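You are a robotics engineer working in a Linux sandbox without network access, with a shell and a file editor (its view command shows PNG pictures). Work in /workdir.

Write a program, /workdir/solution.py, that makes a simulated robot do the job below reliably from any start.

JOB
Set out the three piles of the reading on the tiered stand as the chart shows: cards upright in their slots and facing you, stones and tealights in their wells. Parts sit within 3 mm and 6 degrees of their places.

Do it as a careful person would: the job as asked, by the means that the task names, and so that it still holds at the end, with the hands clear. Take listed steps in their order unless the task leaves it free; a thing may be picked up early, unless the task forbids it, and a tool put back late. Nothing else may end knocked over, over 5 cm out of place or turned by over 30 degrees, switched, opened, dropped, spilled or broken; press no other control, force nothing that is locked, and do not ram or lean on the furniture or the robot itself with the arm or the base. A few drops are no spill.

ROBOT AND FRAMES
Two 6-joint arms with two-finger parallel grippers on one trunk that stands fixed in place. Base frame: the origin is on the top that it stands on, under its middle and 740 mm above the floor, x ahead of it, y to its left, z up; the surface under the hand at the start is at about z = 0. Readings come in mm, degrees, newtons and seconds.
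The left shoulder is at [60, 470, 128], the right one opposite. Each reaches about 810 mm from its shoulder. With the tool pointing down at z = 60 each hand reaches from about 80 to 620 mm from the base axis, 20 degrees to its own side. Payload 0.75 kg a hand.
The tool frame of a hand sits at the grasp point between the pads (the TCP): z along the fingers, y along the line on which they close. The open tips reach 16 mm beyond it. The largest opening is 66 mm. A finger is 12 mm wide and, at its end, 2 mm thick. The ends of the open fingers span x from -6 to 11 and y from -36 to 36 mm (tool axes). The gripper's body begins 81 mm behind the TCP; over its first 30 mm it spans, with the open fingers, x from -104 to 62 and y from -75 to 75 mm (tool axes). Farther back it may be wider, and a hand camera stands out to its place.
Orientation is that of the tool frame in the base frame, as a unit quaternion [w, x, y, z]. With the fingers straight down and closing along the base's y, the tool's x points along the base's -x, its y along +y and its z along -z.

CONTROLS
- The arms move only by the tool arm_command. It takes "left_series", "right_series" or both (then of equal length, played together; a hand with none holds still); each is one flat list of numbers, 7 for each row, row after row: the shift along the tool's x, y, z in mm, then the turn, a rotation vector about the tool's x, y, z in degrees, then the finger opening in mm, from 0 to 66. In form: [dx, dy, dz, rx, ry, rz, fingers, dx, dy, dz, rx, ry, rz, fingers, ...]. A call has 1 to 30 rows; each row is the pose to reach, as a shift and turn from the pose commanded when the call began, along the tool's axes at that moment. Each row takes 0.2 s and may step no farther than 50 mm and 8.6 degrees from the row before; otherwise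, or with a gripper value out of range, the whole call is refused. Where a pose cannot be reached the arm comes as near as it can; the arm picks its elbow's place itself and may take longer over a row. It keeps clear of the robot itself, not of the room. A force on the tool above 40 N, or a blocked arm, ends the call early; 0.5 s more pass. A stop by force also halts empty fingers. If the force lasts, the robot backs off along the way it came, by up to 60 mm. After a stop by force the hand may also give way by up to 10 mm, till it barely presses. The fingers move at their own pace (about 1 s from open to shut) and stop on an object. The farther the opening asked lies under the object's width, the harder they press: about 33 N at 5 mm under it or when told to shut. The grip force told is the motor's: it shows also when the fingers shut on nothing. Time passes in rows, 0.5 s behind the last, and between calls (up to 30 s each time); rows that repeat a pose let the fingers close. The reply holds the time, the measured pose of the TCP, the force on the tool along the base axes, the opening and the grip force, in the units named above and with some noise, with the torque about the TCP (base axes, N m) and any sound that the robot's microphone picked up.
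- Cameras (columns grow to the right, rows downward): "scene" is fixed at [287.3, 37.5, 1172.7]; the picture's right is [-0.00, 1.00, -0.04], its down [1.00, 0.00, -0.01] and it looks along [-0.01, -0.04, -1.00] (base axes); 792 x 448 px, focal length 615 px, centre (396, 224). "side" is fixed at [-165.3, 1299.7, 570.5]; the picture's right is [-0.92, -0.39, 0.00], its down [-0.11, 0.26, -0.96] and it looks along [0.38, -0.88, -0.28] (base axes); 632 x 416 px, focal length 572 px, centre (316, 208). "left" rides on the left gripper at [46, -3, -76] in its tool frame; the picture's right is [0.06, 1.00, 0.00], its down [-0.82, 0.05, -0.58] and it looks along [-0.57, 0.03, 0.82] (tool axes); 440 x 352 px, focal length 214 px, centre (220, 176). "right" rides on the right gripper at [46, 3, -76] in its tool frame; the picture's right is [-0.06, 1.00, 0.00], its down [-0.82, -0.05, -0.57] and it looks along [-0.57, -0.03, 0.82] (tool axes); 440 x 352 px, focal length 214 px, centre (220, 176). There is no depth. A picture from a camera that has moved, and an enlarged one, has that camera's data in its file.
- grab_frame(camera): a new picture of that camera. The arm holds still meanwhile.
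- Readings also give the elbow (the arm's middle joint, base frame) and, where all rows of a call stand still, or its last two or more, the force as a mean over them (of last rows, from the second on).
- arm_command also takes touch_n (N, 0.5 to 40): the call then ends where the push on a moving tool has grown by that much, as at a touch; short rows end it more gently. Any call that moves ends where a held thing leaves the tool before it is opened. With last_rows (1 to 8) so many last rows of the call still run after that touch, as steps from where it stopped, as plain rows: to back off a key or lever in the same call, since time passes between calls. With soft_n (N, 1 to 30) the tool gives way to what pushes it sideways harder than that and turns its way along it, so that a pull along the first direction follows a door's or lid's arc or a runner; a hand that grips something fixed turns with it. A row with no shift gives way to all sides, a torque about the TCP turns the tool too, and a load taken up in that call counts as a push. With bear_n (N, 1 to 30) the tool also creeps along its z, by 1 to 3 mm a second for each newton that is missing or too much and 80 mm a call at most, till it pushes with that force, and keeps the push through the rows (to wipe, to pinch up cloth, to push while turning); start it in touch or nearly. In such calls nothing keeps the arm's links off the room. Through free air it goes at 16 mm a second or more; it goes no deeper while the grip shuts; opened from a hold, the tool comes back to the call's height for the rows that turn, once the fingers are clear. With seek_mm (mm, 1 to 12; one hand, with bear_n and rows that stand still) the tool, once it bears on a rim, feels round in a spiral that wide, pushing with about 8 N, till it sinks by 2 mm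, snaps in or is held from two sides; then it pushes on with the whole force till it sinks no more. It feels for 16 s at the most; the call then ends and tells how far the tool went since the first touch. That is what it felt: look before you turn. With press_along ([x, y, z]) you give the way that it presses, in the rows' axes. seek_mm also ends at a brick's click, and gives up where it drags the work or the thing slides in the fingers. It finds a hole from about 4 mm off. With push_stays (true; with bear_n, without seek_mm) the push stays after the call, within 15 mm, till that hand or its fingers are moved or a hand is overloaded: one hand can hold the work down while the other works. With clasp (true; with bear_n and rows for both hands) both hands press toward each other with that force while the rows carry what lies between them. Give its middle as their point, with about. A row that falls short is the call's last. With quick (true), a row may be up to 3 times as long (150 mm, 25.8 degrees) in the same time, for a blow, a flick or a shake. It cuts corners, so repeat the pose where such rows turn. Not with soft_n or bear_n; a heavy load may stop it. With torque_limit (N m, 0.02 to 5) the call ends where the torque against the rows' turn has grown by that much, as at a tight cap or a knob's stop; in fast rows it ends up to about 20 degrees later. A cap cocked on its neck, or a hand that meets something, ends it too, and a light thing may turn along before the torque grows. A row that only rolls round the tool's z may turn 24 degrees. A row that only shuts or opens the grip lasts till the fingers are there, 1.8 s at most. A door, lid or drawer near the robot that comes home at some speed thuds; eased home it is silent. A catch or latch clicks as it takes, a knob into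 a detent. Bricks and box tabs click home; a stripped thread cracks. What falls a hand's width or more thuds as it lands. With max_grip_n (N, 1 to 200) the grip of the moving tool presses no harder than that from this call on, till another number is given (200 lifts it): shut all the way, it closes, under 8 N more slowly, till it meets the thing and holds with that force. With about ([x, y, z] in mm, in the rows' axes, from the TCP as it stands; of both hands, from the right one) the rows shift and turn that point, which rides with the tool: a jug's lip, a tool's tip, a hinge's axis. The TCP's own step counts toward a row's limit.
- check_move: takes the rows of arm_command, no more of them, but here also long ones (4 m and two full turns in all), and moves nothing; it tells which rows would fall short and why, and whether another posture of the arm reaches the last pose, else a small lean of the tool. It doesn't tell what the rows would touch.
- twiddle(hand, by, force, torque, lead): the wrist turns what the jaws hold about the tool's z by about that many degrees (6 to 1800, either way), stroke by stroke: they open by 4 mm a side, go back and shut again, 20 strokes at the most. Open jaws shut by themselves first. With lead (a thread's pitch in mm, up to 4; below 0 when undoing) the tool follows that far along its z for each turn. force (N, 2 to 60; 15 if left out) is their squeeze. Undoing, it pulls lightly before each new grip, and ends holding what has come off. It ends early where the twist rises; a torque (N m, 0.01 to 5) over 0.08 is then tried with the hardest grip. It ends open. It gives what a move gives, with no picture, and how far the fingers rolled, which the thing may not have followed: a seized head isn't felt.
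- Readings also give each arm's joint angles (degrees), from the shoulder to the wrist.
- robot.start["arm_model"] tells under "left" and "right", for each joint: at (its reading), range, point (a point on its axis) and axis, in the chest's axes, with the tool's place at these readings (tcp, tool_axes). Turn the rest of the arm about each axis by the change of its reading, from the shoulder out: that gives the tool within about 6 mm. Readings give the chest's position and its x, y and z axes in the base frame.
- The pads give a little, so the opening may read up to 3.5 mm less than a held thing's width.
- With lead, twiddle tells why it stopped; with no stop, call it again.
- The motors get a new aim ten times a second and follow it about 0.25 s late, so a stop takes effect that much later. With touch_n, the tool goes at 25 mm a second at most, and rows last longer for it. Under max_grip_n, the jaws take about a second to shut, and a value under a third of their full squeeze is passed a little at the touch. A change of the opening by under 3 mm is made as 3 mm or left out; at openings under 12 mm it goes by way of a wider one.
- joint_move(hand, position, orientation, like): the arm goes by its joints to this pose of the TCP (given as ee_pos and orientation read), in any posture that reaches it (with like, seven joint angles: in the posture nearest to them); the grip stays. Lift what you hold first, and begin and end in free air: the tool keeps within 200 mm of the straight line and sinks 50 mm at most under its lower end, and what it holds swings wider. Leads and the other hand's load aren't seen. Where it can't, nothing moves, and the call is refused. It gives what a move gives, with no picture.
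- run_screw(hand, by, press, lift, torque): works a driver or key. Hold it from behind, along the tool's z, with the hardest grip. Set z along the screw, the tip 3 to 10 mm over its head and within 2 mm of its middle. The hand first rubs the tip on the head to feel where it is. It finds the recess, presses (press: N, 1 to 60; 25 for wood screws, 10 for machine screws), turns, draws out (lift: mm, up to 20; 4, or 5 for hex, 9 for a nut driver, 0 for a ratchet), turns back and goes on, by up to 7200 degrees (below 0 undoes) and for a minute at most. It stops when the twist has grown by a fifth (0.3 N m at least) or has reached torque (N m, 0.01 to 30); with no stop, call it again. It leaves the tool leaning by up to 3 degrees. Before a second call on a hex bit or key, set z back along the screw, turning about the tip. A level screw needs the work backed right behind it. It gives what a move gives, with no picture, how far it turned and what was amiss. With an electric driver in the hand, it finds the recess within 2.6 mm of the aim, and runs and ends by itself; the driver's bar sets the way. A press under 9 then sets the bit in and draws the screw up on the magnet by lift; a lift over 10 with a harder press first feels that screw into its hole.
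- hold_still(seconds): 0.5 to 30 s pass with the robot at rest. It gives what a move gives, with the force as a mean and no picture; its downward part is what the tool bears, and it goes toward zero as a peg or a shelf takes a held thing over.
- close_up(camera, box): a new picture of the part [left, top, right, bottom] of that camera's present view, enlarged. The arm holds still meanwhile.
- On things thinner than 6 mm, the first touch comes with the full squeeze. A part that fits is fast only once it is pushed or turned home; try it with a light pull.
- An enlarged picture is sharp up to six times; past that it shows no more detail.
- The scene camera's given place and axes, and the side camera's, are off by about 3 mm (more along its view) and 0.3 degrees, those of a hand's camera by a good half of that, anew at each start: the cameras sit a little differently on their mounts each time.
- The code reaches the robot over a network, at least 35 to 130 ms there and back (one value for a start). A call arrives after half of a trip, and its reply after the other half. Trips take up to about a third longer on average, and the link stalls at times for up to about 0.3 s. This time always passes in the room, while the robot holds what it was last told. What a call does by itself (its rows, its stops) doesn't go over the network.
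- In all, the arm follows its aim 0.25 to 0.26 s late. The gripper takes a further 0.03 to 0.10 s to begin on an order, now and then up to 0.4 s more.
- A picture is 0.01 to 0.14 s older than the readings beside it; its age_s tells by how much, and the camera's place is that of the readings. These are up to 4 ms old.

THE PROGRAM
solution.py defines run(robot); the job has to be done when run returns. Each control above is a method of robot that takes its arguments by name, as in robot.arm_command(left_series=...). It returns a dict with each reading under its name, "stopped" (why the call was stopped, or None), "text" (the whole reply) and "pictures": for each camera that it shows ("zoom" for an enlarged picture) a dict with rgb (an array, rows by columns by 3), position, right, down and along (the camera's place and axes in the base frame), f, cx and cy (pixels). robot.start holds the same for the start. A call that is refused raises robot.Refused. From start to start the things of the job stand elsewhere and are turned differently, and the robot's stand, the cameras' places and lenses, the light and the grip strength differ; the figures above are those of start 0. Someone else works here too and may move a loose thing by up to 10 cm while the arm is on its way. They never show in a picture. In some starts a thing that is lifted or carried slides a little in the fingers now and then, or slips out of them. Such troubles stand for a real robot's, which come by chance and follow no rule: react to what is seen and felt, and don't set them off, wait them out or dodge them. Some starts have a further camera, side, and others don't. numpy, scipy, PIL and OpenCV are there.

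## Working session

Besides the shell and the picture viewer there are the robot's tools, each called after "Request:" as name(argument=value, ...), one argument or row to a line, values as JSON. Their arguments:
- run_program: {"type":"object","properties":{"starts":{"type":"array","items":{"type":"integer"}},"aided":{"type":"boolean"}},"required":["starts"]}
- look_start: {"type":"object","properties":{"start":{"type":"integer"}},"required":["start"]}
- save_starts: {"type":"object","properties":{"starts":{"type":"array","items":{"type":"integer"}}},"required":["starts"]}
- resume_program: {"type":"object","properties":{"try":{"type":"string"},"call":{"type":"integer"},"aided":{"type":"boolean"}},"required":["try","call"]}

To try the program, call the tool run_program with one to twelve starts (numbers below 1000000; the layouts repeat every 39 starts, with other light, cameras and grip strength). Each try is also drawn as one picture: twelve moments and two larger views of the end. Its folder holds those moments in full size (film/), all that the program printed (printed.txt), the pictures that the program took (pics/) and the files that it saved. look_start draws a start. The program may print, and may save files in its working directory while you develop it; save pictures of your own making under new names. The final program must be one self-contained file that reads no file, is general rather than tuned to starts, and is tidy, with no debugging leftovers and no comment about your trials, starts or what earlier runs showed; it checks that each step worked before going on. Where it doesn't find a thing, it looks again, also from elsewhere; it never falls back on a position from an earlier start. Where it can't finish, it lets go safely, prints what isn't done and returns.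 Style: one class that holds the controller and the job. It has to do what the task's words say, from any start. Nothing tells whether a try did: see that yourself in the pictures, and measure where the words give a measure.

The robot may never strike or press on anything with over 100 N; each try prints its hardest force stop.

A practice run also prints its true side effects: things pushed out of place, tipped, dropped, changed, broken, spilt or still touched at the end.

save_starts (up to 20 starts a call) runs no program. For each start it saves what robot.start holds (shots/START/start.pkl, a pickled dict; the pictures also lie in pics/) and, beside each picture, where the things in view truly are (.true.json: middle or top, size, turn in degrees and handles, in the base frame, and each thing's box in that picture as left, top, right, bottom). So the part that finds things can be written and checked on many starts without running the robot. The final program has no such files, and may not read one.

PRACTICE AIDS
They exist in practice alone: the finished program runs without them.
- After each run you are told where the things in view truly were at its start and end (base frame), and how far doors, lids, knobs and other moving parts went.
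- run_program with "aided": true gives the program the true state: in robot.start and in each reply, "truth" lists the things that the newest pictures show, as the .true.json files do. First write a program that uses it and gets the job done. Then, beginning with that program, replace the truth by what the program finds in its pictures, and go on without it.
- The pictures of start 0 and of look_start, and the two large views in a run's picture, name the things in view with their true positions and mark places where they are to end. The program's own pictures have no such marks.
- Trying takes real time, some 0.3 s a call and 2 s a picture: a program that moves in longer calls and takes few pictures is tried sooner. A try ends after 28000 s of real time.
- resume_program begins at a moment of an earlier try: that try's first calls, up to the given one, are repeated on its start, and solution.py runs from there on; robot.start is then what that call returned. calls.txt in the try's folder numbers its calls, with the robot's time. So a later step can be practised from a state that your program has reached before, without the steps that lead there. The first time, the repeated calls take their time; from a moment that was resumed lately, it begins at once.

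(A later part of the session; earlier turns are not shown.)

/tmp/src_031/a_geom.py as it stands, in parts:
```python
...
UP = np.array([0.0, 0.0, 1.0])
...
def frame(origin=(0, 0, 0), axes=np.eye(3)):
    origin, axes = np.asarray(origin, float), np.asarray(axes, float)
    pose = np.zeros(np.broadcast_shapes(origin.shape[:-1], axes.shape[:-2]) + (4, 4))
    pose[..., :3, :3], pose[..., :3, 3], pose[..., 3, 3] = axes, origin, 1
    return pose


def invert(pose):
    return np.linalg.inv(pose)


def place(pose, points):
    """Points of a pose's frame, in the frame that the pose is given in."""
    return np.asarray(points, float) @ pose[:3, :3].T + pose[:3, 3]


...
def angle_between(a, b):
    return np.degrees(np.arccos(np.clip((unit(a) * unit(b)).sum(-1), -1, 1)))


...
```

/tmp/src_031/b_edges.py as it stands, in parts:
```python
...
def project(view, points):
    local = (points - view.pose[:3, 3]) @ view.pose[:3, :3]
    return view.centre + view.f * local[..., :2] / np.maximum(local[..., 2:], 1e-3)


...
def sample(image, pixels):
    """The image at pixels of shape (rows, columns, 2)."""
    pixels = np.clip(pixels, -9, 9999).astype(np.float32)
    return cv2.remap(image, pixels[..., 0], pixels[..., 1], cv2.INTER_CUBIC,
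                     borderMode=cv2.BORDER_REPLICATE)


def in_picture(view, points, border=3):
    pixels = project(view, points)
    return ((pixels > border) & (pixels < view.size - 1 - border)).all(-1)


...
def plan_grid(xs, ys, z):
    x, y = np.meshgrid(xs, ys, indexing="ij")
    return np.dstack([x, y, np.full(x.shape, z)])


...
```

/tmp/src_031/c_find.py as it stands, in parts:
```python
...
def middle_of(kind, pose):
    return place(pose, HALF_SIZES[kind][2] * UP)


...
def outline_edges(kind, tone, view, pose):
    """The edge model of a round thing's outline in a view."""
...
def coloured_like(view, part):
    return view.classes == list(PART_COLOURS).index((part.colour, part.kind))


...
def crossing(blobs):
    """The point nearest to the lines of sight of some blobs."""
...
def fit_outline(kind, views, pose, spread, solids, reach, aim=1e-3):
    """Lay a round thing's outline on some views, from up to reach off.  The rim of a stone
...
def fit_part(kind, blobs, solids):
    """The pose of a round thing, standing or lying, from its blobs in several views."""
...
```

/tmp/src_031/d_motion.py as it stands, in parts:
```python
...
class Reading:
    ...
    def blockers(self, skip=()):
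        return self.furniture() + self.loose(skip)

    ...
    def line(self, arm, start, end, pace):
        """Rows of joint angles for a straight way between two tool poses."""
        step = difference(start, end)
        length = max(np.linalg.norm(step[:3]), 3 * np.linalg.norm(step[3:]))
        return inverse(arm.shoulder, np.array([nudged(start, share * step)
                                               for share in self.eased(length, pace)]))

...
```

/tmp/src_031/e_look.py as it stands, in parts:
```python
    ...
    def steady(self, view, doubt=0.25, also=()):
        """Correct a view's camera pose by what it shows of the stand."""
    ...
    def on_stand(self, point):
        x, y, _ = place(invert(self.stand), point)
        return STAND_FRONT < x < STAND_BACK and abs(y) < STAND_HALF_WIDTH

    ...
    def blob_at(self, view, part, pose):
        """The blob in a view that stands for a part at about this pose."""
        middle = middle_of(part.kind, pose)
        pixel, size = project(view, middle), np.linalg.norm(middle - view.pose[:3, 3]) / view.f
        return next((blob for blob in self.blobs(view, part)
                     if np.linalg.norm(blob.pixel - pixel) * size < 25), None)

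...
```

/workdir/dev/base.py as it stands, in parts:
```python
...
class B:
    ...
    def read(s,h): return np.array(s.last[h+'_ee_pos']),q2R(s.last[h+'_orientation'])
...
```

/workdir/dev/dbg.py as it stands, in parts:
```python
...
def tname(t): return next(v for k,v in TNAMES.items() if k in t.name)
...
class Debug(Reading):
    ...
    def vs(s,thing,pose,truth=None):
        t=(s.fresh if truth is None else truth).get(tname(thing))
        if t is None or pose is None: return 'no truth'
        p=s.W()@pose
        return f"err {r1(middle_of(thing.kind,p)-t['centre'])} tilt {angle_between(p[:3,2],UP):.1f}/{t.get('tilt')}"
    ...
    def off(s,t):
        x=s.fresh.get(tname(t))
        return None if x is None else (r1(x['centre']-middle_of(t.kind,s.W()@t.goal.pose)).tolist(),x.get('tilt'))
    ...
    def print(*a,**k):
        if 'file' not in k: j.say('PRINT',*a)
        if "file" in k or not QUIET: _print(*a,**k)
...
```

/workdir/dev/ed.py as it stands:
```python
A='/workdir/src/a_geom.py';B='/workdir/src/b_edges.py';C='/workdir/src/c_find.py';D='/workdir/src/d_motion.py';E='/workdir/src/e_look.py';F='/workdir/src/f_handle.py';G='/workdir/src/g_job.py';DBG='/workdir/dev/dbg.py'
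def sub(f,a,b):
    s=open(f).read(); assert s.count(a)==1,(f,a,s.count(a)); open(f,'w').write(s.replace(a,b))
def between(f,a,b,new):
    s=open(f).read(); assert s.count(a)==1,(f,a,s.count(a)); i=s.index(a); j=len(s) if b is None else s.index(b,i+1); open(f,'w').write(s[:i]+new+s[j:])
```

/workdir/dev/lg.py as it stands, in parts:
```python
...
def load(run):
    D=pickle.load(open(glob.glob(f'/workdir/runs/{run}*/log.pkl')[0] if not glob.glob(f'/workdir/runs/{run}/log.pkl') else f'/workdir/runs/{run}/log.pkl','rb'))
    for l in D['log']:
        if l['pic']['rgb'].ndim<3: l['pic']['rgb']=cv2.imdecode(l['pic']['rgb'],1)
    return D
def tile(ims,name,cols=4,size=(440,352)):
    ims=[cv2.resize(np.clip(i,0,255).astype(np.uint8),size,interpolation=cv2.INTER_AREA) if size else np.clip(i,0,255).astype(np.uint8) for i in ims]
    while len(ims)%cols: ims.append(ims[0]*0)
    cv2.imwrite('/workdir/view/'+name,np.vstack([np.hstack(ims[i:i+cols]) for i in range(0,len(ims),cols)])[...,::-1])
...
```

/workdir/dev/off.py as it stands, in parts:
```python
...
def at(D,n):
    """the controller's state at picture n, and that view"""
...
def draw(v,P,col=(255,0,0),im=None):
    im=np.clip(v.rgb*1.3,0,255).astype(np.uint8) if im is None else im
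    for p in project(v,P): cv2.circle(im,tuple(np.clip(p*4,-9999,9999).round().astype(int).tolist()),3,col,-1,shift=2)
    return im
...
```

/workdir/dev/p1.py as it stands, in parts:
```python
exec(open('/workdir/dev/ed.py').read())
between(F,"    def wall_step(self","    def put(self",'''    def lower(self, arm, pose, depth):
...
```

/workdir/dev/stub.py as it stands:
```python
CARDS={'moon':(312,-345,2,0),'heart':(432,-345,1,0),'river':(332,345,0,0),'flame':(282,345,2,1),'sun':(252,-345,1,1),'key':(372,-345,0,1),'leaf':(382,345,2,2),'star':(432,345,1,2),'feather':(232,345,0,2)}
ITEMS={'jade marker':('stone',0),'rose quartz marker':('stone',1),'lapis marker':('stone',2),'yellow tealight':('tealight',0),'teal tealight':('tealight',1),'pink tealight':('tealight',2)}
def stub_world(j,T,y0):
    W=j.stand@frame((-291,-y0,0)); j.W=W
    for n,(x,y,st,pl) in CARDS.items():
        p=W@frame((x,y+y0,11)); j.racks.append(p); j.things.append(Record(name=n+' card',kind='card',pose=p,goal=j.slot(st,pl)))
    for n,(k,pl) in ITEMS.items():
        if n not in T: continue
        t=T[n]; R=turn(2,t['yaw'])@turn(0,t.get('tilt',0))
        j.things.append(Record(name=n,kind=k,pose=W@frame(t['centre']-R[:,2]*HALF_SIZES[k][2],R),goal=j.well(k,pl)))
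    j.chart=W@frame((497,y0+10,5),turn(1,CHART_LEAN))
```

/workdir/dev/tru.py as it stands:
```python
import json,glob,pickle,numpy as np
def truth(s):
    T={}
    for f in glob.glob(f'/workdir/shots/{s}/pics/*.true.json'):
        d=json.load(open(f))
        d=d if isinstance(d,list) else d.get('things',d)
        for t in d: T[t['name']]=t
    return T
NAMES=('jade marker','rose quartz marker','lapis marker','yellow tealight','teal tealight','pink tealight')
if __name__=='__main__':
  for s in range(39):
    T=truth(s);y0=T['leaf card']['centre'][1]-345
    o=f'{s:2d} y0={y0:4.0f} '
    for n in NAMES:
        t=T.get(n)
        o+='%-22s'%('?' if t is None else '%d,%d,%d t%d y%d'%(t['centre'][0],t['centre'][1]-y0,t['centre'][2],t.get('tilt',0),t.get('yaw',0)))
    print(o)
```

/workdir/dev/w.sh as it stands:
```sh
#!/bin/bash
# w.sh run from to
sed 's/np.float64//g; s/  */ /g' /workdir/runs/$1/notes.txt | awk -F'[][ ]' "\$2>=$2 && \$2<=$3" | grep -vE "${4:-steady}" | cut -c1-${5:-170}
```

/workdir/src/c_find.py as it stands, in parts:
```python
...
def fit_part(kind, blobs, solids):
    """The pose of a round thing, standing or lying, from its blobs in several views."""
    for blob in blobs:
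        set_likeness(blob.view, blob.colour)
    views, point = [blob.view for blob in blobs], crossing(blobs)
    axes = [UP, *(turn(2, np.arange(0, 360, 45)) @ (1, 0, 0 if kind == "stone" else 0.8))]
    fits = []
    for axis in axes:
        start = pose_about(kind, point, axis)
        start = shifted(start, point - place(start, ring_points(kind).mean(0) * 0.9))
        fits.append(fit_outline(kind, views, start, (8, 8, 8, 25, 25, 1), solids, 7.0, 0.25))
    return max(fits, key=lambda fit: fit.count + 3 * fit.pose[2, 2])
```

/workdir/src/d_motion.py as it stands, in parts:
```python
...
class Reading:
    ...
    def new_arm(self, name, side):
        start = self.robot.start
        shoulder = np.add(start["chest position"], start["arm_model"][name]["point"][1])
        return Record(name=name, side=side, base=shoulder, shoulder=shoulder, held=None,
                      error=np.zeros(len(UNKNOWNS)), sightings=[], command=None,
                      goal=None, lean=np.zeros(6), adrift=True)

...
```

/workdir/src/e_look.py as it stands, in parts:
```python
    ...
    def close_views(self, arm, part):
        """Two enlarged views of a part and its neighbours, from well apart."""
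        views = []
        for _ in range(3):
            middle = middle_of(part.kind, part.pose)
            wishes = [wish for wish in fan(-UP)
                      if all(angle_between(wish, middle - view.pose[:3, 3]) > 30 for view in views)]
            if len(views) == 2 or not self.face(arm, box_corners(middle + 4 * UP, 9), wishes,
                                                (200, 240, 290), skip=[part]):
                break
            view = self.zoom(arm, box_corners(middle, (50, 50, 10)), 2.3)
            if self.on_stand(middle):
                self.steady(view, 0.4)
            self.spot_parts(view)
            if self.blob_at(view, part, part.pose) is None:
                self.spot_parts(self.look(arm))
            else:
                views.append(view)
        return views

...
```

View /workdir/runs/031_start78/film.png

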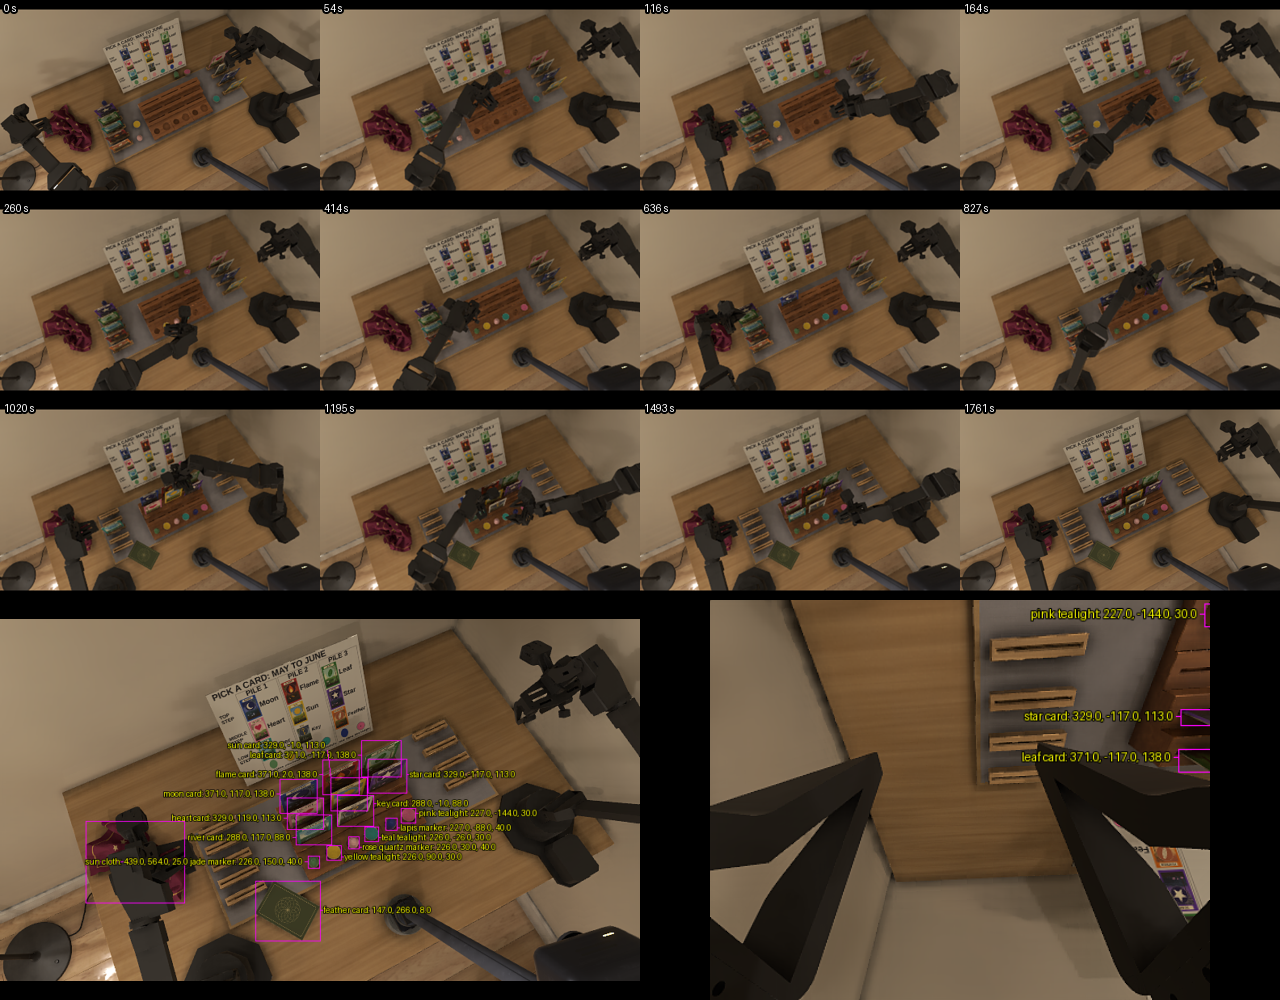

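```bash
cd /workdir; cat dev/lg.py; dev/w.sh 031_start108 975 1002 "xxx" 150; python3 dev/lg.py 031_start108 "208,209,210,253,254,255,262,263,264" 3
```

```text
import pickle,numpy as np,cv2,glob
def load(run):
    D=pickle.load(open(glob.glob(f'/workdir/runs/{run}*/log.pkl')[0] if not glob.glob(f'/workdir/runs/{run}/log.pkl') else f'/workdir/runs/{run}/log.pkl','rb'))
    for l in D['log']:
        if l['pic']['rgb'].ndim<3: l['pic']['rgb']=cv2.imdecode(l['pic']['rgb'],1)
    return D
def tile(ims,name,cols=4,size=(440,352)):
    ims=[cv2.resize(np.clip(i,0,255).astype(np.uint8),size,interpolation=cv2.INTER_AREA) if size else np.clip(i,0,255).astype(np.uint8) for i in ims]
    while len(ims)%cols: ims.append(ims[0]*0)
    cv2.imwrite('/workdir/view/'+name,np.vstack([np.hstack(ims[i:i+cols]) for i in range(0,len(ims),cols)])[...,::-1])
def label(im,t): return cv2.putText(np.ascontiguousarray(np.clip(im,0,255).astype(np.uint8)),t,(4,14),0,.45,(255,255,0),1)
def mont(L,idx,name,cols=4,size=(440,352)):
    tile([label(cv2.resize(L[i]['pic']['rgb'],(440,352)),f"{i} {L[i]['tag']} {L[i]['camera']}") for i in idx],name,cols,size)
if __name__=='__main__':
    import sys
    L=load(sys.argv[1])['log']; idx=eval('['+sys.argv[2]+']'); idx=[j for i in idx for j in (i if isinstance(i,range) else [i])]
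    c=min(len(idx),int(sys.argv[3]) if len(sys.argv)>3 else 4); mont(L,idx,'m.png',c,(440,352) if c<4 else (330,264))
[978 t=1622 p200] fit card leaf card left 176 0.76 err [ 1.1 -0.4 -0.5] tilt 0.4/0
[978 t=1622 p200] fit card leaf card left 173 0.74 err [0.8 0. 0. ] tilt 0.1/0
[978 t=1622 p200] toss 12.0 tip -2.6 w 17.9 lean 0.1 true ([-0.8, -0.2, -0.0], 0)
[980 t=1624 p201] fit card leaf card left 220 0.79 err [0.7 0.1 0.2] tilt 0.1/0
[980 t=1624 p201] fit card leaf card left 215 0.78 err [ 0.8 -0.1 0. ] tilt 0.1/0
[980 t=1624 p201] off true ([-0.8, -0.2, -0.0], 0)
[980 t=1624 p201] == DONE leaf card [-0. -0.3 0. ] 0.1 true ([-0.8, -0.2, -0.0], 0)
[983 t=1634 p202] scene 227 0.93 [-0.17, 0.16, -0.01]
[985 t=1639 p203] steady right 22 0.85 [ 0. 0.7 -1.3 -0. -0.1 0. ]
[987 t=1642 p204] steady right 18 0.9 [ 1.4 0.7 -0.1 -0.1 0.3 -0.1]
[987 t=1642 p204] fit part rose quartz marker right 99 1.0 err [ 0.3 -0.1 1.3] tilt 0.4/0
[987 t=1642 p204] fit part yellow tealight right 88 1.0 err [ 0.5 0.3 -0.3] tilt 0.9/0
[987 t=1642 p204] fit part teal tealight right 120 1.0 err [ 1.1 0.5 -1.2] tilt 1.0/0
[987 t=1642 p204] == DONE rose quartz marker [ 0.1 -1.3 1.4] 0.4 true ([-0.1, -1.2, 0.0], 0)
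[987 t=1642 p204] == DONE teal tealight [-0. 0.2 -0.6] 1.0 true ([-1.1, -0.3, 0.5], 0)
[987 t=1642 p204] == DONE yellow tealight [-0.7 0. 0.3] 0.9 true ([-1.1, -0.3, 0.5], 0)
[990 t=1652 p205] steady left 47 0.89 [-0.1 0.4 -0.7 0.1 0.1 0.1]
[992 t=1655 p206] steady left 20 0.53 [ 0.1 0.4 -0.2 -0.1 0.2 -0.3]
[992 t=1655 p206] fit part jade marker left 99 1.0 err [ 1.1 -0. 0.9] tilt 2.2/0
[992 t=1655 p206] == DONE jade marker [1.9 0.8 0.9] 2.2 true ([0.8, 0.8, 0.0], 0)
[995 t=1664 p207] steady right 43 0.86 [-0.3 -0.2 -1.4 0.1 0. -0. ]
[997 t=1669 p208] steady right 38 0.72 [ 1.2 -0.5 -0.3 -0. -0. -0. ]
[997 t=1669 p208] fit part pink tealight right 120 1.0 err [0.2 0.5 0.9] tilt 0.4/0
[997 t=1669 p208] == DONE pink tealight [0.1 1.2 1.4] 0.4 true ([-0.1, 0.7, 0.5], 0)
[999 t=1674 p209] steady right 25 0.64 [-0.1 4.7 1. -0.5 0.1 -0.1]
[1001 t=1678 p210] steady right 37 0.61 [ 1. -0.1 -0.9 0.1 0. -0.2]
[1001 t=1678 p210] fit part lapis marker right 65 0.54 err [ 7.8 -0.2 -7.2] tilt 112.0/0
[1001 t=1678 p210] PRINT the blue stone of pile 3 is not where it seemed to be
[1001 t=1678 p210] == NO PLAN lapis marker None None true ([-0.1, -1.2, 0.0], 0)
```

View /workdir/view/m.png

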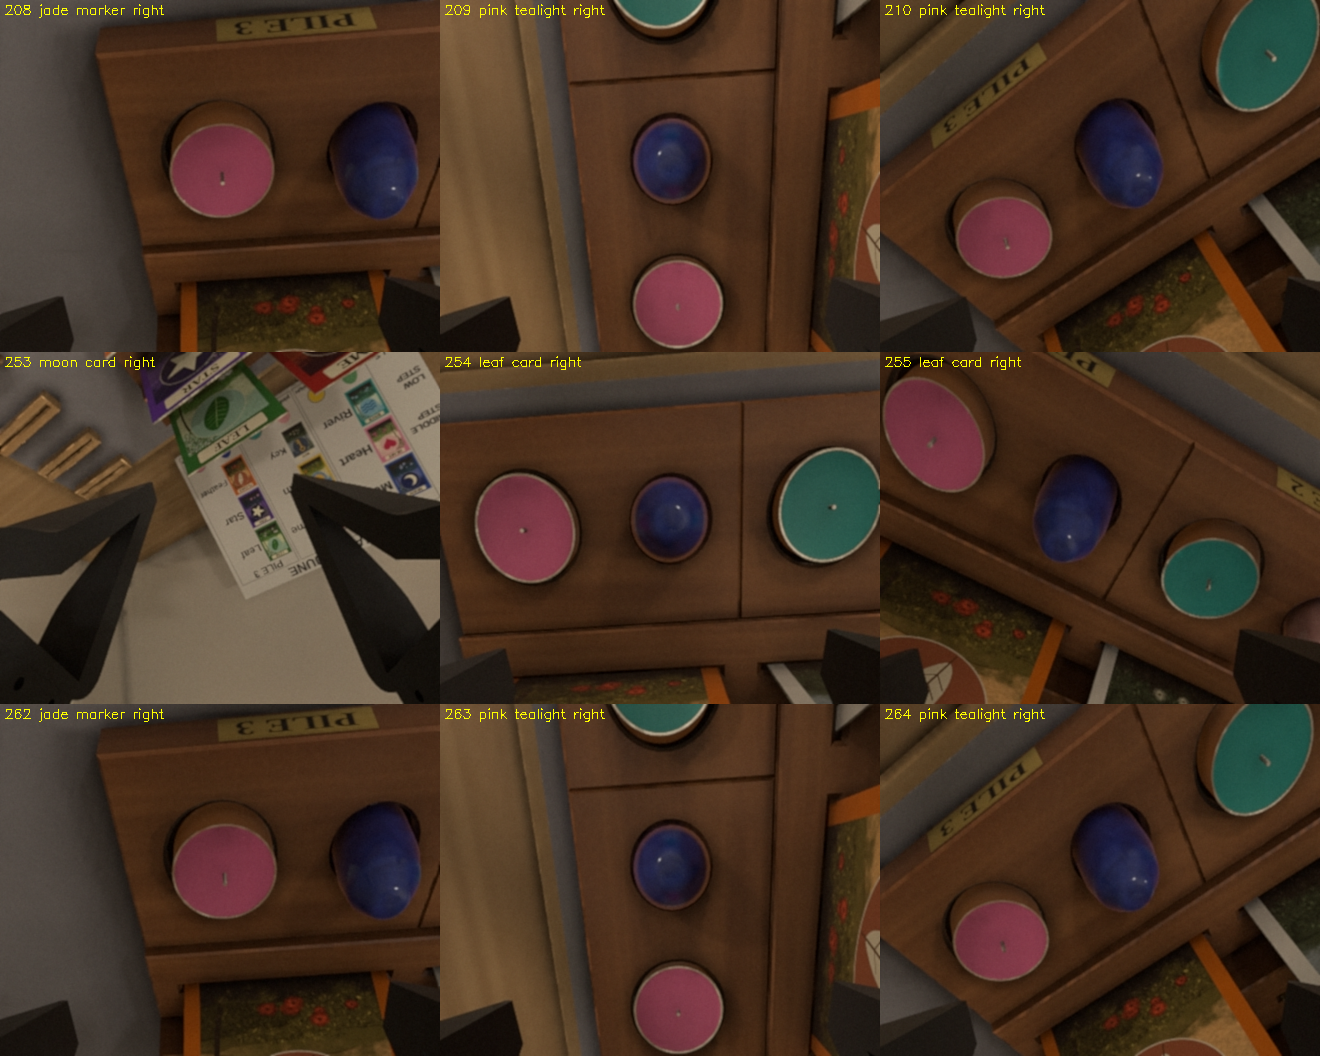

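```bash
cd /workdir; cat > dev/t53.py <<'EOF'
exec(open('/workdir/dev/off.py').read())
D=load('031_start108'); ims=[]
for ids in ((209,210),(254,255)):
    j,_=at(D,ids[-1]); vs=[at(D,i)[1] for i in ids]
    part=next(t for t in j.things if t.kind=='stone' and t.colour=='blue')
    for v in vs: j.steady(v,0.4)
    blobs=[j.blob_at(v,part,part.goal.pose) for v in vs]
    print([(b.pixel,b.flaw,b.colour) if b else None for b in blobs],crossing(blobs),middle_of('stone',part.goal.pose))
    fit=fit_part('stone',blobs,j.blockers([part])); print(fit.count,fit.share,fit.pose[:3,2:].T)
    f2=fit_outline('stone',vs,part.goal.pose,(8,8,8,25,25,1),j.blockers([part]),7.0,.25); print(f2.count,f2.share,f2.pose[:3,2:].T)
    for v in vs:
        im=np.clip(v.rgb*1.5,0,255).astype(np.uint8); im[v.classes==-1]//=2; im[coloured_like(v,part),1]+=70
        draw(v,place(fit.pose,outline_edges('stone',0,v,fit.pose)[:,:3]),im=im); draw(v,place(f2.pose,outline_edges('stone',0,v,f2.pose)[:,:3]),(255,255,0),im); ims.append(im)
tile(ims,'m.png',2)
EOF
python3 dev/t53.py
```

```text
[(array([229.68, 159.69]), np.float64(0.5881833669797144), array([ 3.91, -0.07,  0.63], dtype=float32)), (array([243.56, 156.56]), np.float64(0.13983739000500742), array([ 3.75, -0.09,  0.7 ], dtype=float32))] [ 222.91 -129.88   37.62] [ 223.12 -126.06   39.99]
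65 0.5416666666666666 [[   0.93    0.02   -0.38]
 [ 211.36 -127.96   40.63]]
30 0.3 [[  -0.12    0.01    0.99]
 [ 225.15 -130.     22.07]]
[(array([232.51, 164.97]), np.float64(0.6007687431843606), array([ 3.81, -0.07,  0.64], dtype=float32)), (array([195.6 , 160.26]), np.float64(0.1567282800296161), array([ 3.66, -0.08,  0.69], dtype=float32))] [ 222.52 -125.16   37.5 ] [ 223.12 -126.06   39.99]
98 0.98989898989899 [[  -0.02   -0.01    1.  ]
 [ 223.29 -126.3    20.44]]
99 1.0 [[  -0.02   -0.      1.  ]
 [ 223.29 -126.34   20.46]]
```

View /workdir/view/m.png

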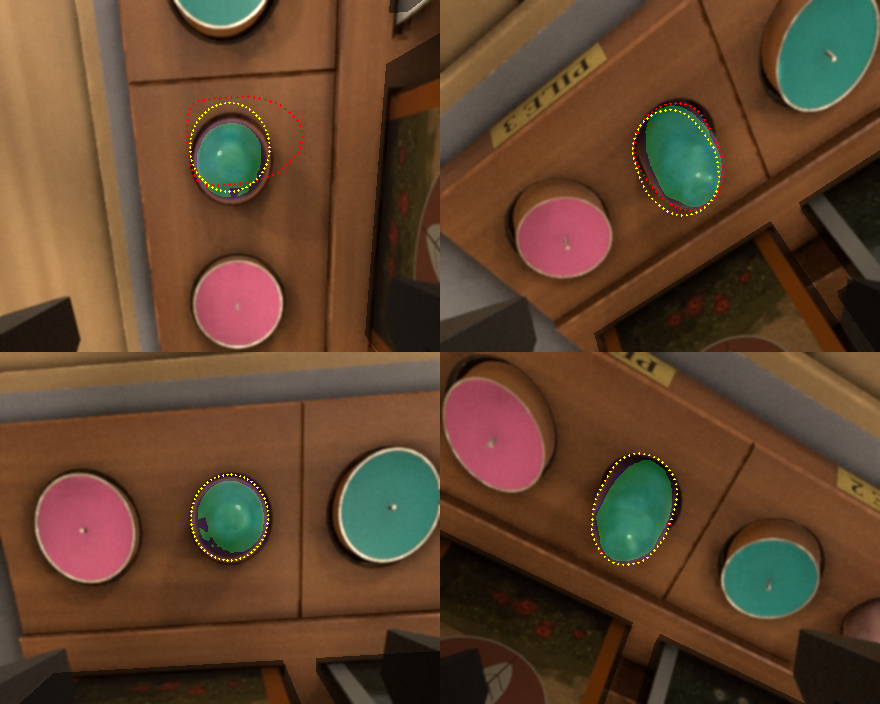

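```bash
cd /workdir; cat > dev/t54.py <<'EOF'
exec(open('/workdir/dev/off.py').read())
import re
rows=[]
for run in sys.argv[1:]:
    D=load(run)
    for m in re.finditer(r'p(\d+)\]\s+fit part (.+?) (left|right) ',open(f'/workdir/runs/{run}/notes.txt').read()):
        n=int(m[1]); L=D['log']
        if L[n-1]['camera']!=L[n]['camera'] or L[n-1]['pic']['f']<300: continue
        out=[]
        for st in (1,0):
            j,_=at(D,n); vs=[at(D,i)[1] for i in (n-1,n)]
            part=next(t for t in j.things if tname(t)==m[2])
            if part.pose is None or not j.on_stand(middle_of(part.kind,part.pose)): break
            if st:
                for v in vs: j.steady(v,0.4)
            blobs=[j.blob_at(v,part,part.pose) for v in vs]
            if any(b is None for b in blobs): break
            fit=fit_part(part.kind,blobs,j.blockers([part])); t=vs[1].truth.get(m[2])
            if t is None: break
            W=frame((291,round(j.mat[1,3]/50)*50,0))@invert(j.mat); e=middle_of(part.kind,W@fit.pose)-t['centre']
            out+=[np.hypot(*e[:2]),abs(e[2]),abs(angle_between(fit.pose[:3,2],UP)-t['tilt']),fit.share]
        if len(out)==8: rows.append(out)
rows=np.array(rows); print(len(rows)); print(np.percentile(rows,[0,5,50,90,97,100],axis=0))
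EOF
python3 dev/t54.py 031_start{78,81,83,90,91,93} > /tmp/a.txt & python3 dev/t54.py 031_start{94,96,98,105,108,112} > /tmp/b.txt; wait; cat /tmp/a.txt /tmp/b.txt
```

```text
112
[[  0.02   0.01   0.03   0.6    0.11   0.01   0.06   0.62]
 [  0.15   0.07   0.14   0.92   0.3    0.1    0.2    0.91]
 [  0.54   0.64   0.6    1.     0.91   0.83   0.77   1.  ]
 [  1.34   1.93   1.63   1.     1.59   1.52   2.12   1.  ]
 [  2.49   2.57   2.64   1.     2.93   2.08  47.37   1.  ]
 [  5.57   4.1  111.87   1.     7.44   5.73 104.98   1.  ]]
118
[[  0.08   0.04   0.03   0.43   0.06   0.     0.02   0.65]
 [  0.26   0.12   0.08   0.86   0.33   0.11   0.15   0.97]
 [  0.75   0.9    0.59   1.     1.     0.59   0.68   1.  ]
 [  1.46   2.01   1.72   1.     1.48   1.92   1.89   1.  ]
 [  2.35   5.24  34.96   1.     2.07   3.73   2.58   1.  ]
 [  8.14   7.25 113.48   1.     7.56   6.   100.54   1.  ]]
```

```bash
cd /workdir; sed -i 's/        if len(out)==8: rows.append(out)/        if len(out)==8: rows.append(out); (max(out[2],out[6])>5) and print(run,n,m[2],np.array(out),t["centre"],t["tilt"])/; s/^rows=np.array(rows).*//' dev/t54.py; python3 dev/t54.py 031_start{78,81,83,90,91,93} > /tmp/a.txt & python3 dev/t54.py 031_start{94,96,98,105,108,112} > /tmp/b.txt; wait; cat /tmp/a.txt /tmp/b.txt
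```

```text
031_start83 170 rose quartz marker [  2.02   0.47 111.87   0.65   3.42   2.14  69.06   0.62] [226.0, -69.0, 40.0] 0
031_start83 172 lapis marker [  3.29   0.64 105.37   0.68   6.3    3.53  98.97   0.78] [227.0, -187.0, 40.0] 0
031_start90 173 lapis marker [  5.57   4.1  102.31   0.6    6.39   5.73 101.62   0.73] [227.0, -87.0, 40.0] 0
031_start93 163 lapis marker [  1.35   0.75   1.07   1.     7.44   4.68 104.98   0.63] [225.0, -88.0, 40.0] 0
031_start96 190 lapis marker [ 2.49  5.97 68.01  0.43  0.82  0.25  2.13  0.98] [227.0, -87.0, 40.0] 0
031_start96 233 lapis marker [  1.57   0.44   1.16   0.95   6.53   4.78 100.26   0.69] [227.0, -87.0, 40.0] 0
031_start98 171 jade marker [  8.14   6.64 101.15   0.67   7.56   6.    97.71   0.65] [227.0, 150.0, 40.0] 0
031_start105 179 lapis marker [  1.1    0.51   1.33   0.99   6.55   4.94 100.54   0.66] [227.0, -88.0, 40.0] 0
031_start108 210 lapis marker [  7.76   7.25 112.04   0.54   0.86   0.51   0.62   1.  ] [226.0, -138.0, 40.0] 0
031_start108 264 lapis marker [  6.09   5.41 113.48   0.5    0.77   0.59   1.12   0.99] [226.0, -138.0, 40.0] 0
```

```bash
cd /workdir; cat > dev/t55.py <<'EOF'
exec(open('/workdir/dev/off.py').read())
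cases=[('031_start83',170,'rose quartz marker'),('031_start83',172,'lapis marker'),('031_start90',173,'lapis marker'),('031_start93',163,'lapis marker'),('031_start96',190,'lapis marker'),('031_start96',233,'lapis marker'),('031_start98',171,'jade marker'),('031_start105',179,'lapis marker'),('031_start108',210,'lapis marker')]
ims=[]
for run,n,name in cases:
    D=load(run); j,_=at(D,n); vs=[at(D,i)[1] for i in (n-1,n)]
    part=next(t for t in j.things if tname(t)==name)
    blobs=[j.blob_at(v,part,part.pose) for v in vs]
    fit=fit_part('stone',blobs,j.blockers([part])); s=f"{run} {n} {fit.count} {fit.share:.2f} t{angle_between(fit.pose[:3,2],UP):.0f} |"
    for aim in (.25,.6):
        f2=fit_outline('stone',vs,part.goal.pose,(8,8,8,25,25,1),j.blockers([part]),7.0,aim); s+=f" {f2.count} {f2.share:.2f} t{angle_between(f2.pose[:3,2],UP):.0f} |"
    print(s,crossing(blobs)-middle_of('stone',part.goal.pose))
    for v in vs:
        im=np.clip(v.rgb*1.5,0,255).astype(np.uint8); im[v.classes==-1]//=2
        draw(v,place(fit.pose,outline_edges('stone',0,v,fit.pose)[:,:3]),im=im); draw(v,place(f2.pose,outline_edges('stone',0,v,f2.pose)[:,:3]),(255,255,0),im); ims.append(im)
tile(ims,'m.png',6,(220,176))
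EOF
python3 dev/t55.py
```

```text
031_start83 170 63 0.62 t69 | 55 1.00 t0 | 55 1.00 t1 | [-0.66  0.98 -1.16]
031_start83 172 76 0.78 t99 | 56 0.98 t0 | 56 0.98 t0 | [ 0.25  0.41 -1.6 ]
031_start90 173 72 0.73 t102 | 58 1.00 t1 | 59 1.00 t1 | [ 0.15  1.18 -3.38]
031_start93 163 62 0.63 t105 | 55 0.96 t1 | 57 0.97 t1 | [-1.11 -0.41 -2.3 ]
031_start96 190 96 0.98 t2 | 96 0.98 t2 | 98 0.99 t2 | [ 0.78  1.48 -2.54]
031_start96 233 68 0.69 t100 | 56 0.93 t1 | 57 0.95 t1 | [ 0.57  1.33 -2.39]
031_start98 171 60 0.65 t98 | 54 0.92 t1 | 55 0.92 t0 | [ 0.52  2.44 -3.04]
031_start105 179 70 0.66 t101 | 65 1.00 t1 | 65 1.00 t1 | [ 0.63 -1.14 -2.41]
031_start108 210 98 1.00 t1 | 97 0.99 t1 | 99 1.00 t1 | [ 0.15 -1.04 -2.53]
```

View /workdir/view/m.png

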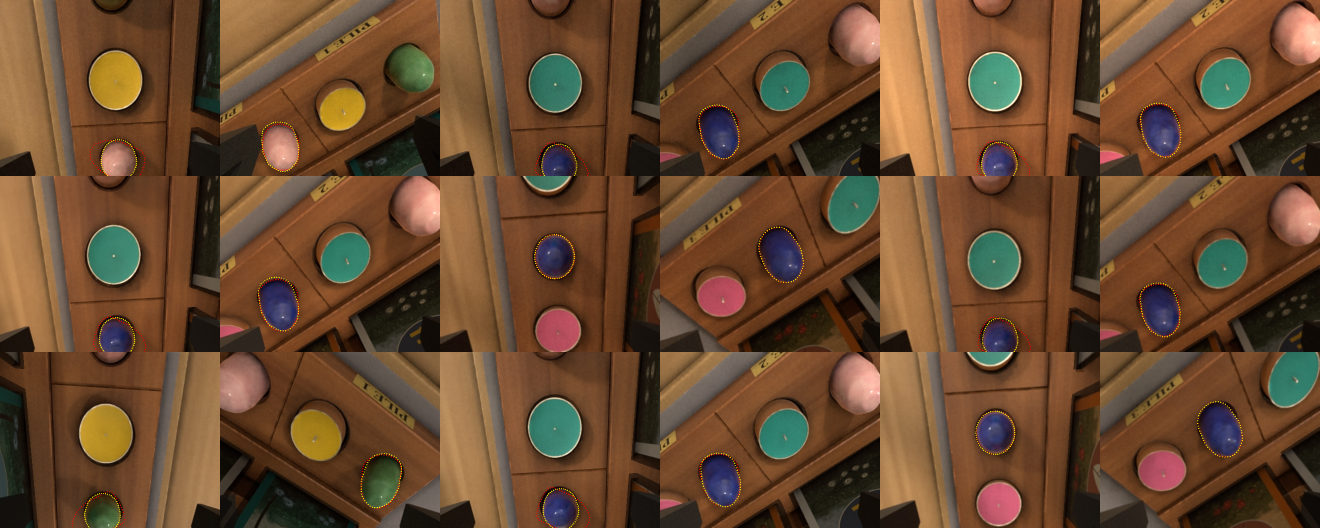

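```bash
cd /workdir; cat > /tmp/e4.py <<'EOF'
exec(open('/workdir/dev/ed.py').read())
sub(C,'key=lambda fit: fit.count + 3 * fit.pose[2, 2])','key=lambda fit: fit.count * fit.share + 3 * fit.pose[2, 2])')
sub(E,'''            if self.on_stand(middle):
                self.steady(view, 0.4)
''','')
EOF
python3 /tmp/e4.py
cat > dev/t54.py <<'EOF'
exec(open('/workdir/dev/off.py').read())
import re
rows=[]
for run in sys.argv[1:]:
    D=load(run)
    for m in re.finditer(r'p(\d+)\]\s+fit part (.+?) (left|right) (\d+) (\S+) .*tilt (\S+)/(\S+)',open(f'/workdir/runs/{run}/notes.txt').read()):
        n=int(m[1]); L=D['log']
        if L[n-1]['camera']!=L[n]['camera'] or L[n-1]['pic']['f']<300: continue
        j,_=at(D,n); vs=[at(D,i)[1] for i in (n-1,n)]
        part=next(t for t in j.things if tname(t)==m[2])
        if part.pose is None: continue
        blobs=[j.blob_at(v,part,part.pose) for v in vs]
        if any(b is None for b in blobs): continue
        fit=fit_part(part.kind,blobs,j.blockers([part])); t=vs[1].truth.get(m[2])
        if t is None: continue
        W=frame((291,round(j.mat[1,3]/50)*50,0))@invert(j.mat); e=middle_of(part.kind,W@fit.pose)-t['centre']
        out=[np.hypot(*e[:2]),abs(e[2]),abs(angle_between(fit.pose[:3,2],UP)-t['tilt']),fit.share,abs(float(m[6])-float(m[7]))]; rows.append(out)
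        if max(out[2],out[4])>8: print(run,n,m[2],np.array(out),fit.count,t['centre'],t['tilt'])
rows=np.array(rows); print(len(rows)); print(np.percentile(rows,[0,5,50,90,97,100],axis=0))
EOF
python3 dev/t54.py 031_start{78,81,83,90,91,93} > /tmp/a.txt & python3 dev/t54.py 031_start{94,96,98,105,108,112} > /tmp/b.txt; wait; cat /tmp/a.txt /tmp/b.txt
```

```text
031_start83 170 rose quartz marker [  0.53   0.59   0.61   0.98 111.9 ] 55 [226.0, -69.0, 40.0] 0
031_start83 172 lapis marker [  1.23   0.61   0.35   1.   105.4 ] 57 [227.0, -187.0, 40.0] 0
031_start90 173 lapis marker [  0.25   1.17   0.7    1.   102.3 ] 58 [227.0, -87.0, 40.0] 0
159
[[  0.11   0.     0.     0.64   0.  ]
 [  0.28   0.09   0.16   0.93   0.1 ]
 [  0.94   0.85   0.67   1.     0.6 ]
 [  1.8    1.81   1.79   1.     1.7 ]
 [  2.23   2.39   2.51   1.     2.53]
 [  3.16   5.59   3.34   1.   111.9 ]]
031_start96 190 lapis marker [ 0.82  0.25  2.13  0.98 68.  ] 96 [227.0, -87.0, 40.0] 0
031_start96 233 lapis marker [  0.89   0.08   1.     0.95 109.9 ] 57 [227.0, -87.0, 40.0] 0
031_start98 171 jade marker [  0.91   1.04   0.77   0.93 101.1 ] 55 [227.0, 150.0, 40.0] 0
031_start108 210 lapis marker [  0.86   0.51   0.62   1.   112.  ] 98 [226.0, -138.0, 40.0] 0
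031_start108 264 lapis marker [  0.77   0.59   1.12   0.99 113.5 ] 97 [226.0, -138.0, 40.0] 0
160
[[  0.06   0.     0.02   0.64   0.  ]
 [  0.34   0.12   0.14   0.91   0.1 ]
 [  1.     0.63   0.62   1.     0.6 ]
 [  1.58   2.2    1.64   1.     1.71]
 [  2.51   2.87   2.48   1.    19.8 ]
 [  8.86   7.23   5.41   1.   113.5 ]]
```

```bash
cd /workdir; cat > dev/t56.py <<'EOF'
exec(open('/workdir/dev/off.py').read())
ims=[]
for run in ('031_start78','031_start83'):
    D=load(run); n=next(i for i,l in enumerate(D['log']) if l['camera']=='scene'); j,v=at(D,n)
    g=plan_grid(np.arange(-200,760,2.),np.arange(850,-750,-2.),0.)[::-1]
    im=np.clip(sample(v.rgb,project(v,g))*1.4,0,255).astype(np.uint8); im[~in_picture(v,g)]=0; im=np.ascontiguousarray(im)
    for x in range(-200,760,100):
        r=int((758-x)/2); cv2.line(im,(0,r),(12,r),(255,255,0)); cv2.putText(im,str(x),(14,r+4),0,.35,(255,255,0))
    for y in range(800,-750,-100):
        c=int((850-y)/2); cv2.line(im,(c,470),(c,480),(255,255,0)); cv2.putText(im,str(y),(c-12,466),0,.35,(255,255,0))
    ims.append(im)
tile(ims,'m.png',1,None)
print(D['start']['arm_model']['left']['range'])
EOF
python3 dev/t56.py; python3 - <<'EOF'
import pickle
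ex=pickle.load(open('/workdir/dev/fallen.pkl','rb'))
for k in (2,18,35,24,36): print(k,ex[k][0],ex[k][2],{a:ex[k][3][a] for a in ('centre','tilt')})
EOF
grep -h "NO PLAN.*card" runs/02[0-9]*/notes.txt | sed 's/np.float64//g' | awk '{print $6,$7,$(NF-3),$(NF-2),$(NF-1),$NF}' | sort | uniq -c | sort -rn | head -20
```

```text
[[-175.0, 175.0], [-104.0, 70.0], [0.0, 0.0], [2.0, 178.0], [-175.0, 175.0], [-105.0, 126.0], [-175.0, 175.0]]
      4 PLAN sun ([-77.0, -345.0, -31.0], 0)
      4 PLAN moon ([6.0, 1.0, -0.0], 5)
      4 PLAN heart ([6.0, -1.1, -0.0], 5)
      4 PLAN heart ([23.0, -15.0, 11.0], 23)
      3 PLAN river ([41.0, 171.8, -60.0], 83)
      3 PLAN river ([24.0, 73.9, -0.0], 48)
      3 PLAN leaf ([-67.0, 360.0, -119.0], 90)
      3 PLAN heart ([103.0, -463.2, -31.0], 0)
      3 PLAN feather ([-232.0, 230.1, -87.0], 90)
      2 PLAN sun ([5.5, -1.3, 0.0], 5)
      2 PLAN star ([27.9, 338.8, -64.0], 90)
      2 PLAN moon ([-239.9, 55.0, -132.0], 90)
      2 PLAN flame ([82.1, 58.3, -95.0], 120)
      1 PLAN sun ([5.5, -1.2, 0.0], 5)
      1 PLAN sun ([5.4, -1.4, 0.0], 5)
      1 PLAN sun ([-0.6, 0.1, 0.0], 0)
      1 PLAN star ([74.0, 443.9, -85.0], 90)
      1 PLAN star ([6.2, 2.1, 0.1], 5)
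      1 PLAN star ([6.0, -0.2, 0.0], 5)
      1 PLAN star ([53.0, 327.9, -51.0], 64)Traceback (most recent call last):
  File "<stdin>", line 3, in <module>
TypeError: tuple indices must be integers or slices, not str
```

View /workdir/view/m.png

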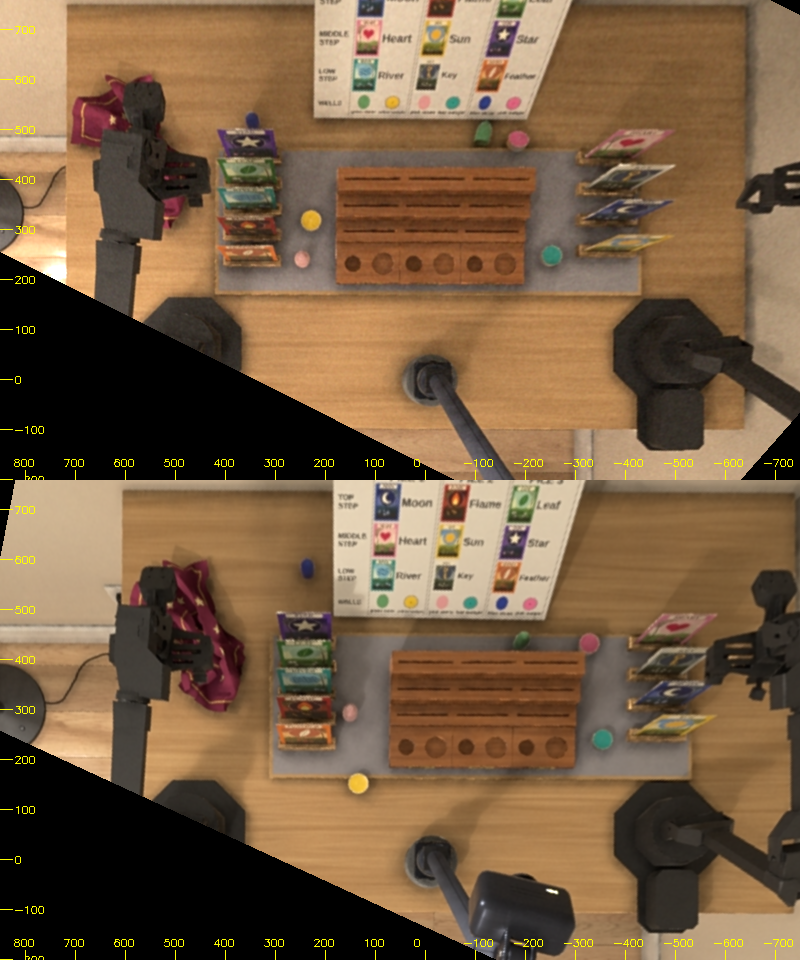

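```bash
cd /workdir; python3 - <<'EOF'
import re,glob,pickle
import numpy as np
tot=0
for f in sorted(glob.glob('runs/0[23]*/notes.txt')):
    L=open(f).read().replace('np.float64','').split('\n')
    seen=set()
    for i,l in enumerate(L):
        m=re.search(r'LOST (\w+ card) tool \[(.*)\]',l)
        if not m or m[1] in seen: continue
        seen.add(m[1]); name=m[1]; tot+=1
        nxt=[x for x in L[i:] if name in x and '==' in x]
        ok=any('== DONE' in x for x in nxt)
        if not ok:
            t=[x for x in nxt if 'pickup' in x or 'NO PLAN' in x]
            print(f[5:-10],name,'lost at',np.array(m[2].split(),float).round().astype(int),'nat' if 'DROPPED' not in ' '.join(L[max(0,i-6):i]) else 'del',len([x for x in t if 'pickup' in x]),'pickups;',re.sub(r'\s+',' ',t[0].split('card')[1])[-70:] if t else None)
print(tot)
EOF
for r in 024 028 031; do echo $r natural: $(grep -h "left the tool" runs/${r}*/notes.txt | grep -c REPLY) $(grep -h "has slipped" runs/${r}*/notes.txt | wc -l); done; grep -h LOST runs/024*/notes.txt runs/031*/notes.txt | sed 's/.*LOST//'
```

```text
022_start17 leaf card lost at [407 -38 270] nat 0 pickups; None
022_start17 heart card lost at [336 119 198] nat 0 pickups; None
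023_start13 leaf card lost at [384 126 289] del 0 pickups; None
023_start13 flame card lost at [255 179 254] del 0 pickups; None
023_start14 moon card lost at [ 315 -335  219] del 0 pickups; None
023_start14 leaf card lost at [ 380 -110  242] del 0 pickups; None
023_start14 key card lost at [293 -48 354] del 0 pickups; None
023_start16 leaf card lost at [408 -24 255] del 0 pickups; None
023_start16 flame card lost at [334  14 290] del 0 pickups; None
023_start16 river card lost at [296 256 280] del 0 pickups; None
023_start18 star card lost at [ 332 -113  221] del 0 pickups; None
023_start18 heart card lost at [372 -27 501] del 0 pickups; None
023_start18 sun card lost at [252 -43 290] del 0 pickups; None
023_start18 key card lost at [ 297 -126  183] nat 0 pickups; None
023_start2 moon card lost at [406   3 264] del 0 pickups; None
023_start2 leaf card lost at [391 271 327] del 0 pickups; None
023_start2 river card lost at [290 109 197] del 0 pickups; None
023_start20 star card lost at [414  65 247] del 0 pickups; None
023_start20 heart card lost at [ 433 -176  268] del 0 pickups; None
023_start20 key card lost at [ 349 -166  360] del 0 pickups; None
023_start21 moon card lost at [ 325 -350  324] del 0 pickups; None
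023_start21 feather card lost at [293 -66 223] del 0 pickups; None
023_start27 heart card lost at [ 448 -210  289] del 0 pickups; None
023_start27 feather card lost at [ 291 -103  196] nat 0 pickups; None
023_start27 sun card lost at [332  -6 222] del 0 pickups; None
023_start27 river card lost at [300 181 271] del 0 pickups; None
023_start30 feather card lost at [239 263 300] del 0 pickups; None
023_start30 moon card lost at [ 420 -258  315] del 0 pickups; None
023_start30 heart card lost at [359 -15 375] del 0 pickups; None
023_start31 heart card lost at [ 432 -125  322] del 0 pickups; None
023_start31 star card lost at [420 142 313] del 0 pickups; None
023_start31 flame card lost at [400  37 274] del 0 pickups; None
023_start33 moon card lost at [ 272 -238  301] del 0 pickups; None
023_start33 heart card lost at [311  88 220] nat 0 pickups; None
023_start33 flame card lost at [344  43 267] del 0 pickups; None
023_start33 key card lost at [327  -7 190] nat 0 pickups; None
023_start4 moon card lost at [371  97 244] del 0 pickups; None
023_start4 heart card lost at [317  97 226] nat 0 pickups; None
023_start4 flame card lost at [266 231 254] del 0 pickups; None
023_start4 sun card lost at [ 284 -271  281] del 0 pickups; None
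023_start4 river card lost at [343  97 186] nat 0 pickups; None
024_start17 flame card lost at [309 334 276] nat 0 pickups; None
025_start20 key card lost at [294 -96 385] del 0 pickups; None
025_start31 star card lost at [430 147 260] del 8 pickups;  pad [36.9 51.2] z [-0.36, -0.84, -0.41] at [486.8 237.9 56.4] tilt 50
026_start13 star card lost at [312 151 225] nat 0 pickups; None
026_start17 leaf card lost at [ 379 -110  243] del 0 pickups;  [ 109.6 56.3 -130. ] 94.9 true ([109.4, 56.0, -130.0], 95)
026_start36 flame card lost at [312  39 386] del 0 pickups;  [-278.8 -53.4 -137.7] 90.3 true ([-279.8, -50.4, -137.0], 90)
026_start5 key card lost at [ 291 -259  282] del 2 pickups; ad [34.5 52. ] z [-0.13, -0.27, -0.96] at [ 314.3 -395.2 73.8] tilt 90
027_start10 moon card lost at [ 325 -229  234] del 0 pickups;  [ -20.7 -437.7 -48.6] 27.6 true ([-21.0, -438.0, -48.0], 27)
027_start14 river card lost at [294 112 197] del 0 pickups;  [23.9 75.4 0.8] 48.4 true ([24.0, 73.9, -0.0], 48)
027_start19 feather card lost at [201 171 389] del 0 pickups;  [-230.5 232.4 -84.1] 89.7 true ([-232.0, 230.0, -87.0], 90)
027_start2 flame card lost at [331  80 448] del 0 pickups;  [ 86.5 59.9 -83.8] 113.0 true ([86.0, 59.0, -84.0], 113)
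027_start22 leaf card lost at [364  71 255] del 0 pickups;  [ -65.8 360.1 -117.7] 89.7 true ([-67.0, 361.0, -119.0], 90)
027_start22 heart card lost at [340   9 244] del 0 pickups;  [ 23.2 -15.4 10.4] 22.8 true ([23.0, -15.0, 11.0], 23)
027_start26 star card lost at [392 113 283] del 0 pickups;  [ 57. 327.7 -51.4] 115.8 true ([53.0, 327.9, -51.0], 64)
027_start26 river card lost at [286  70 238] del 0 pickups;  [ 42.5 170.5 -58.8] 82.6 true ([41.0, 171.9, -60.0], 83)
027_start33 leaf card lost at [425 264 199] del 0 pickups;  [ 50.1 446.2 -61. ] 17.1 true ([50.0, 446.0, -61.0], 17)
027_start33 star card lost at [435 372 148] nat 0 pickups; None
027_start33 key card lost at [276 -44 333] del 0 pickups;  [-116.8 9.4 -52.2] 61.1 true ([-117.3, 9.3, -53.0], 119)
027_start6 leaf card lost at [407 192 283] del 0 pickups;  [ 7.1 442.1 -101.4] 89.4 true ([5.0, 442.0, -103.0], 90)
027_start6 moon card lost at [292  10 317] del 2 pickups; ad [-39.8 133.3] z [0.87, 0.29, -0.39] at [ 309.7 -104.6 62. ] tilt 79
028_start10 moon card lost at [ 326 -230  237] del 2 pickups; pad [-34.5 52. ] z [0.6, -0.67, -0.44] at [ 301.8 -313. 50.9] tilt 126
031_start78 feather card lost at [191 316 388] nat 0 pickups;  [-138.8 384.9 -80.9] 93.4 true ([-141.0, 384.1, -80.0], 94)
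131
024 natural: 2 0
028 natural: 6 1
031 natural: 6 1
 lapis marker tool [384.3  10.5 239.6]
 flame card tool [309.1 334.  276.3]
 rose quartz marker tool [377.4 266.1  83.4]
 pink tealight tool [ 406.  -229.    77.7]
 lapis marker tool [510.4 171.5 182.4]
 feather card tool [191.2 316.1 387.5]
 teal tealight tool [ 343.4 -200.9  145.7]
 jade marker tool [ 122.9 -129.7   59.9]
 leaf card tool [ 379.8 -101.   243. ]
```

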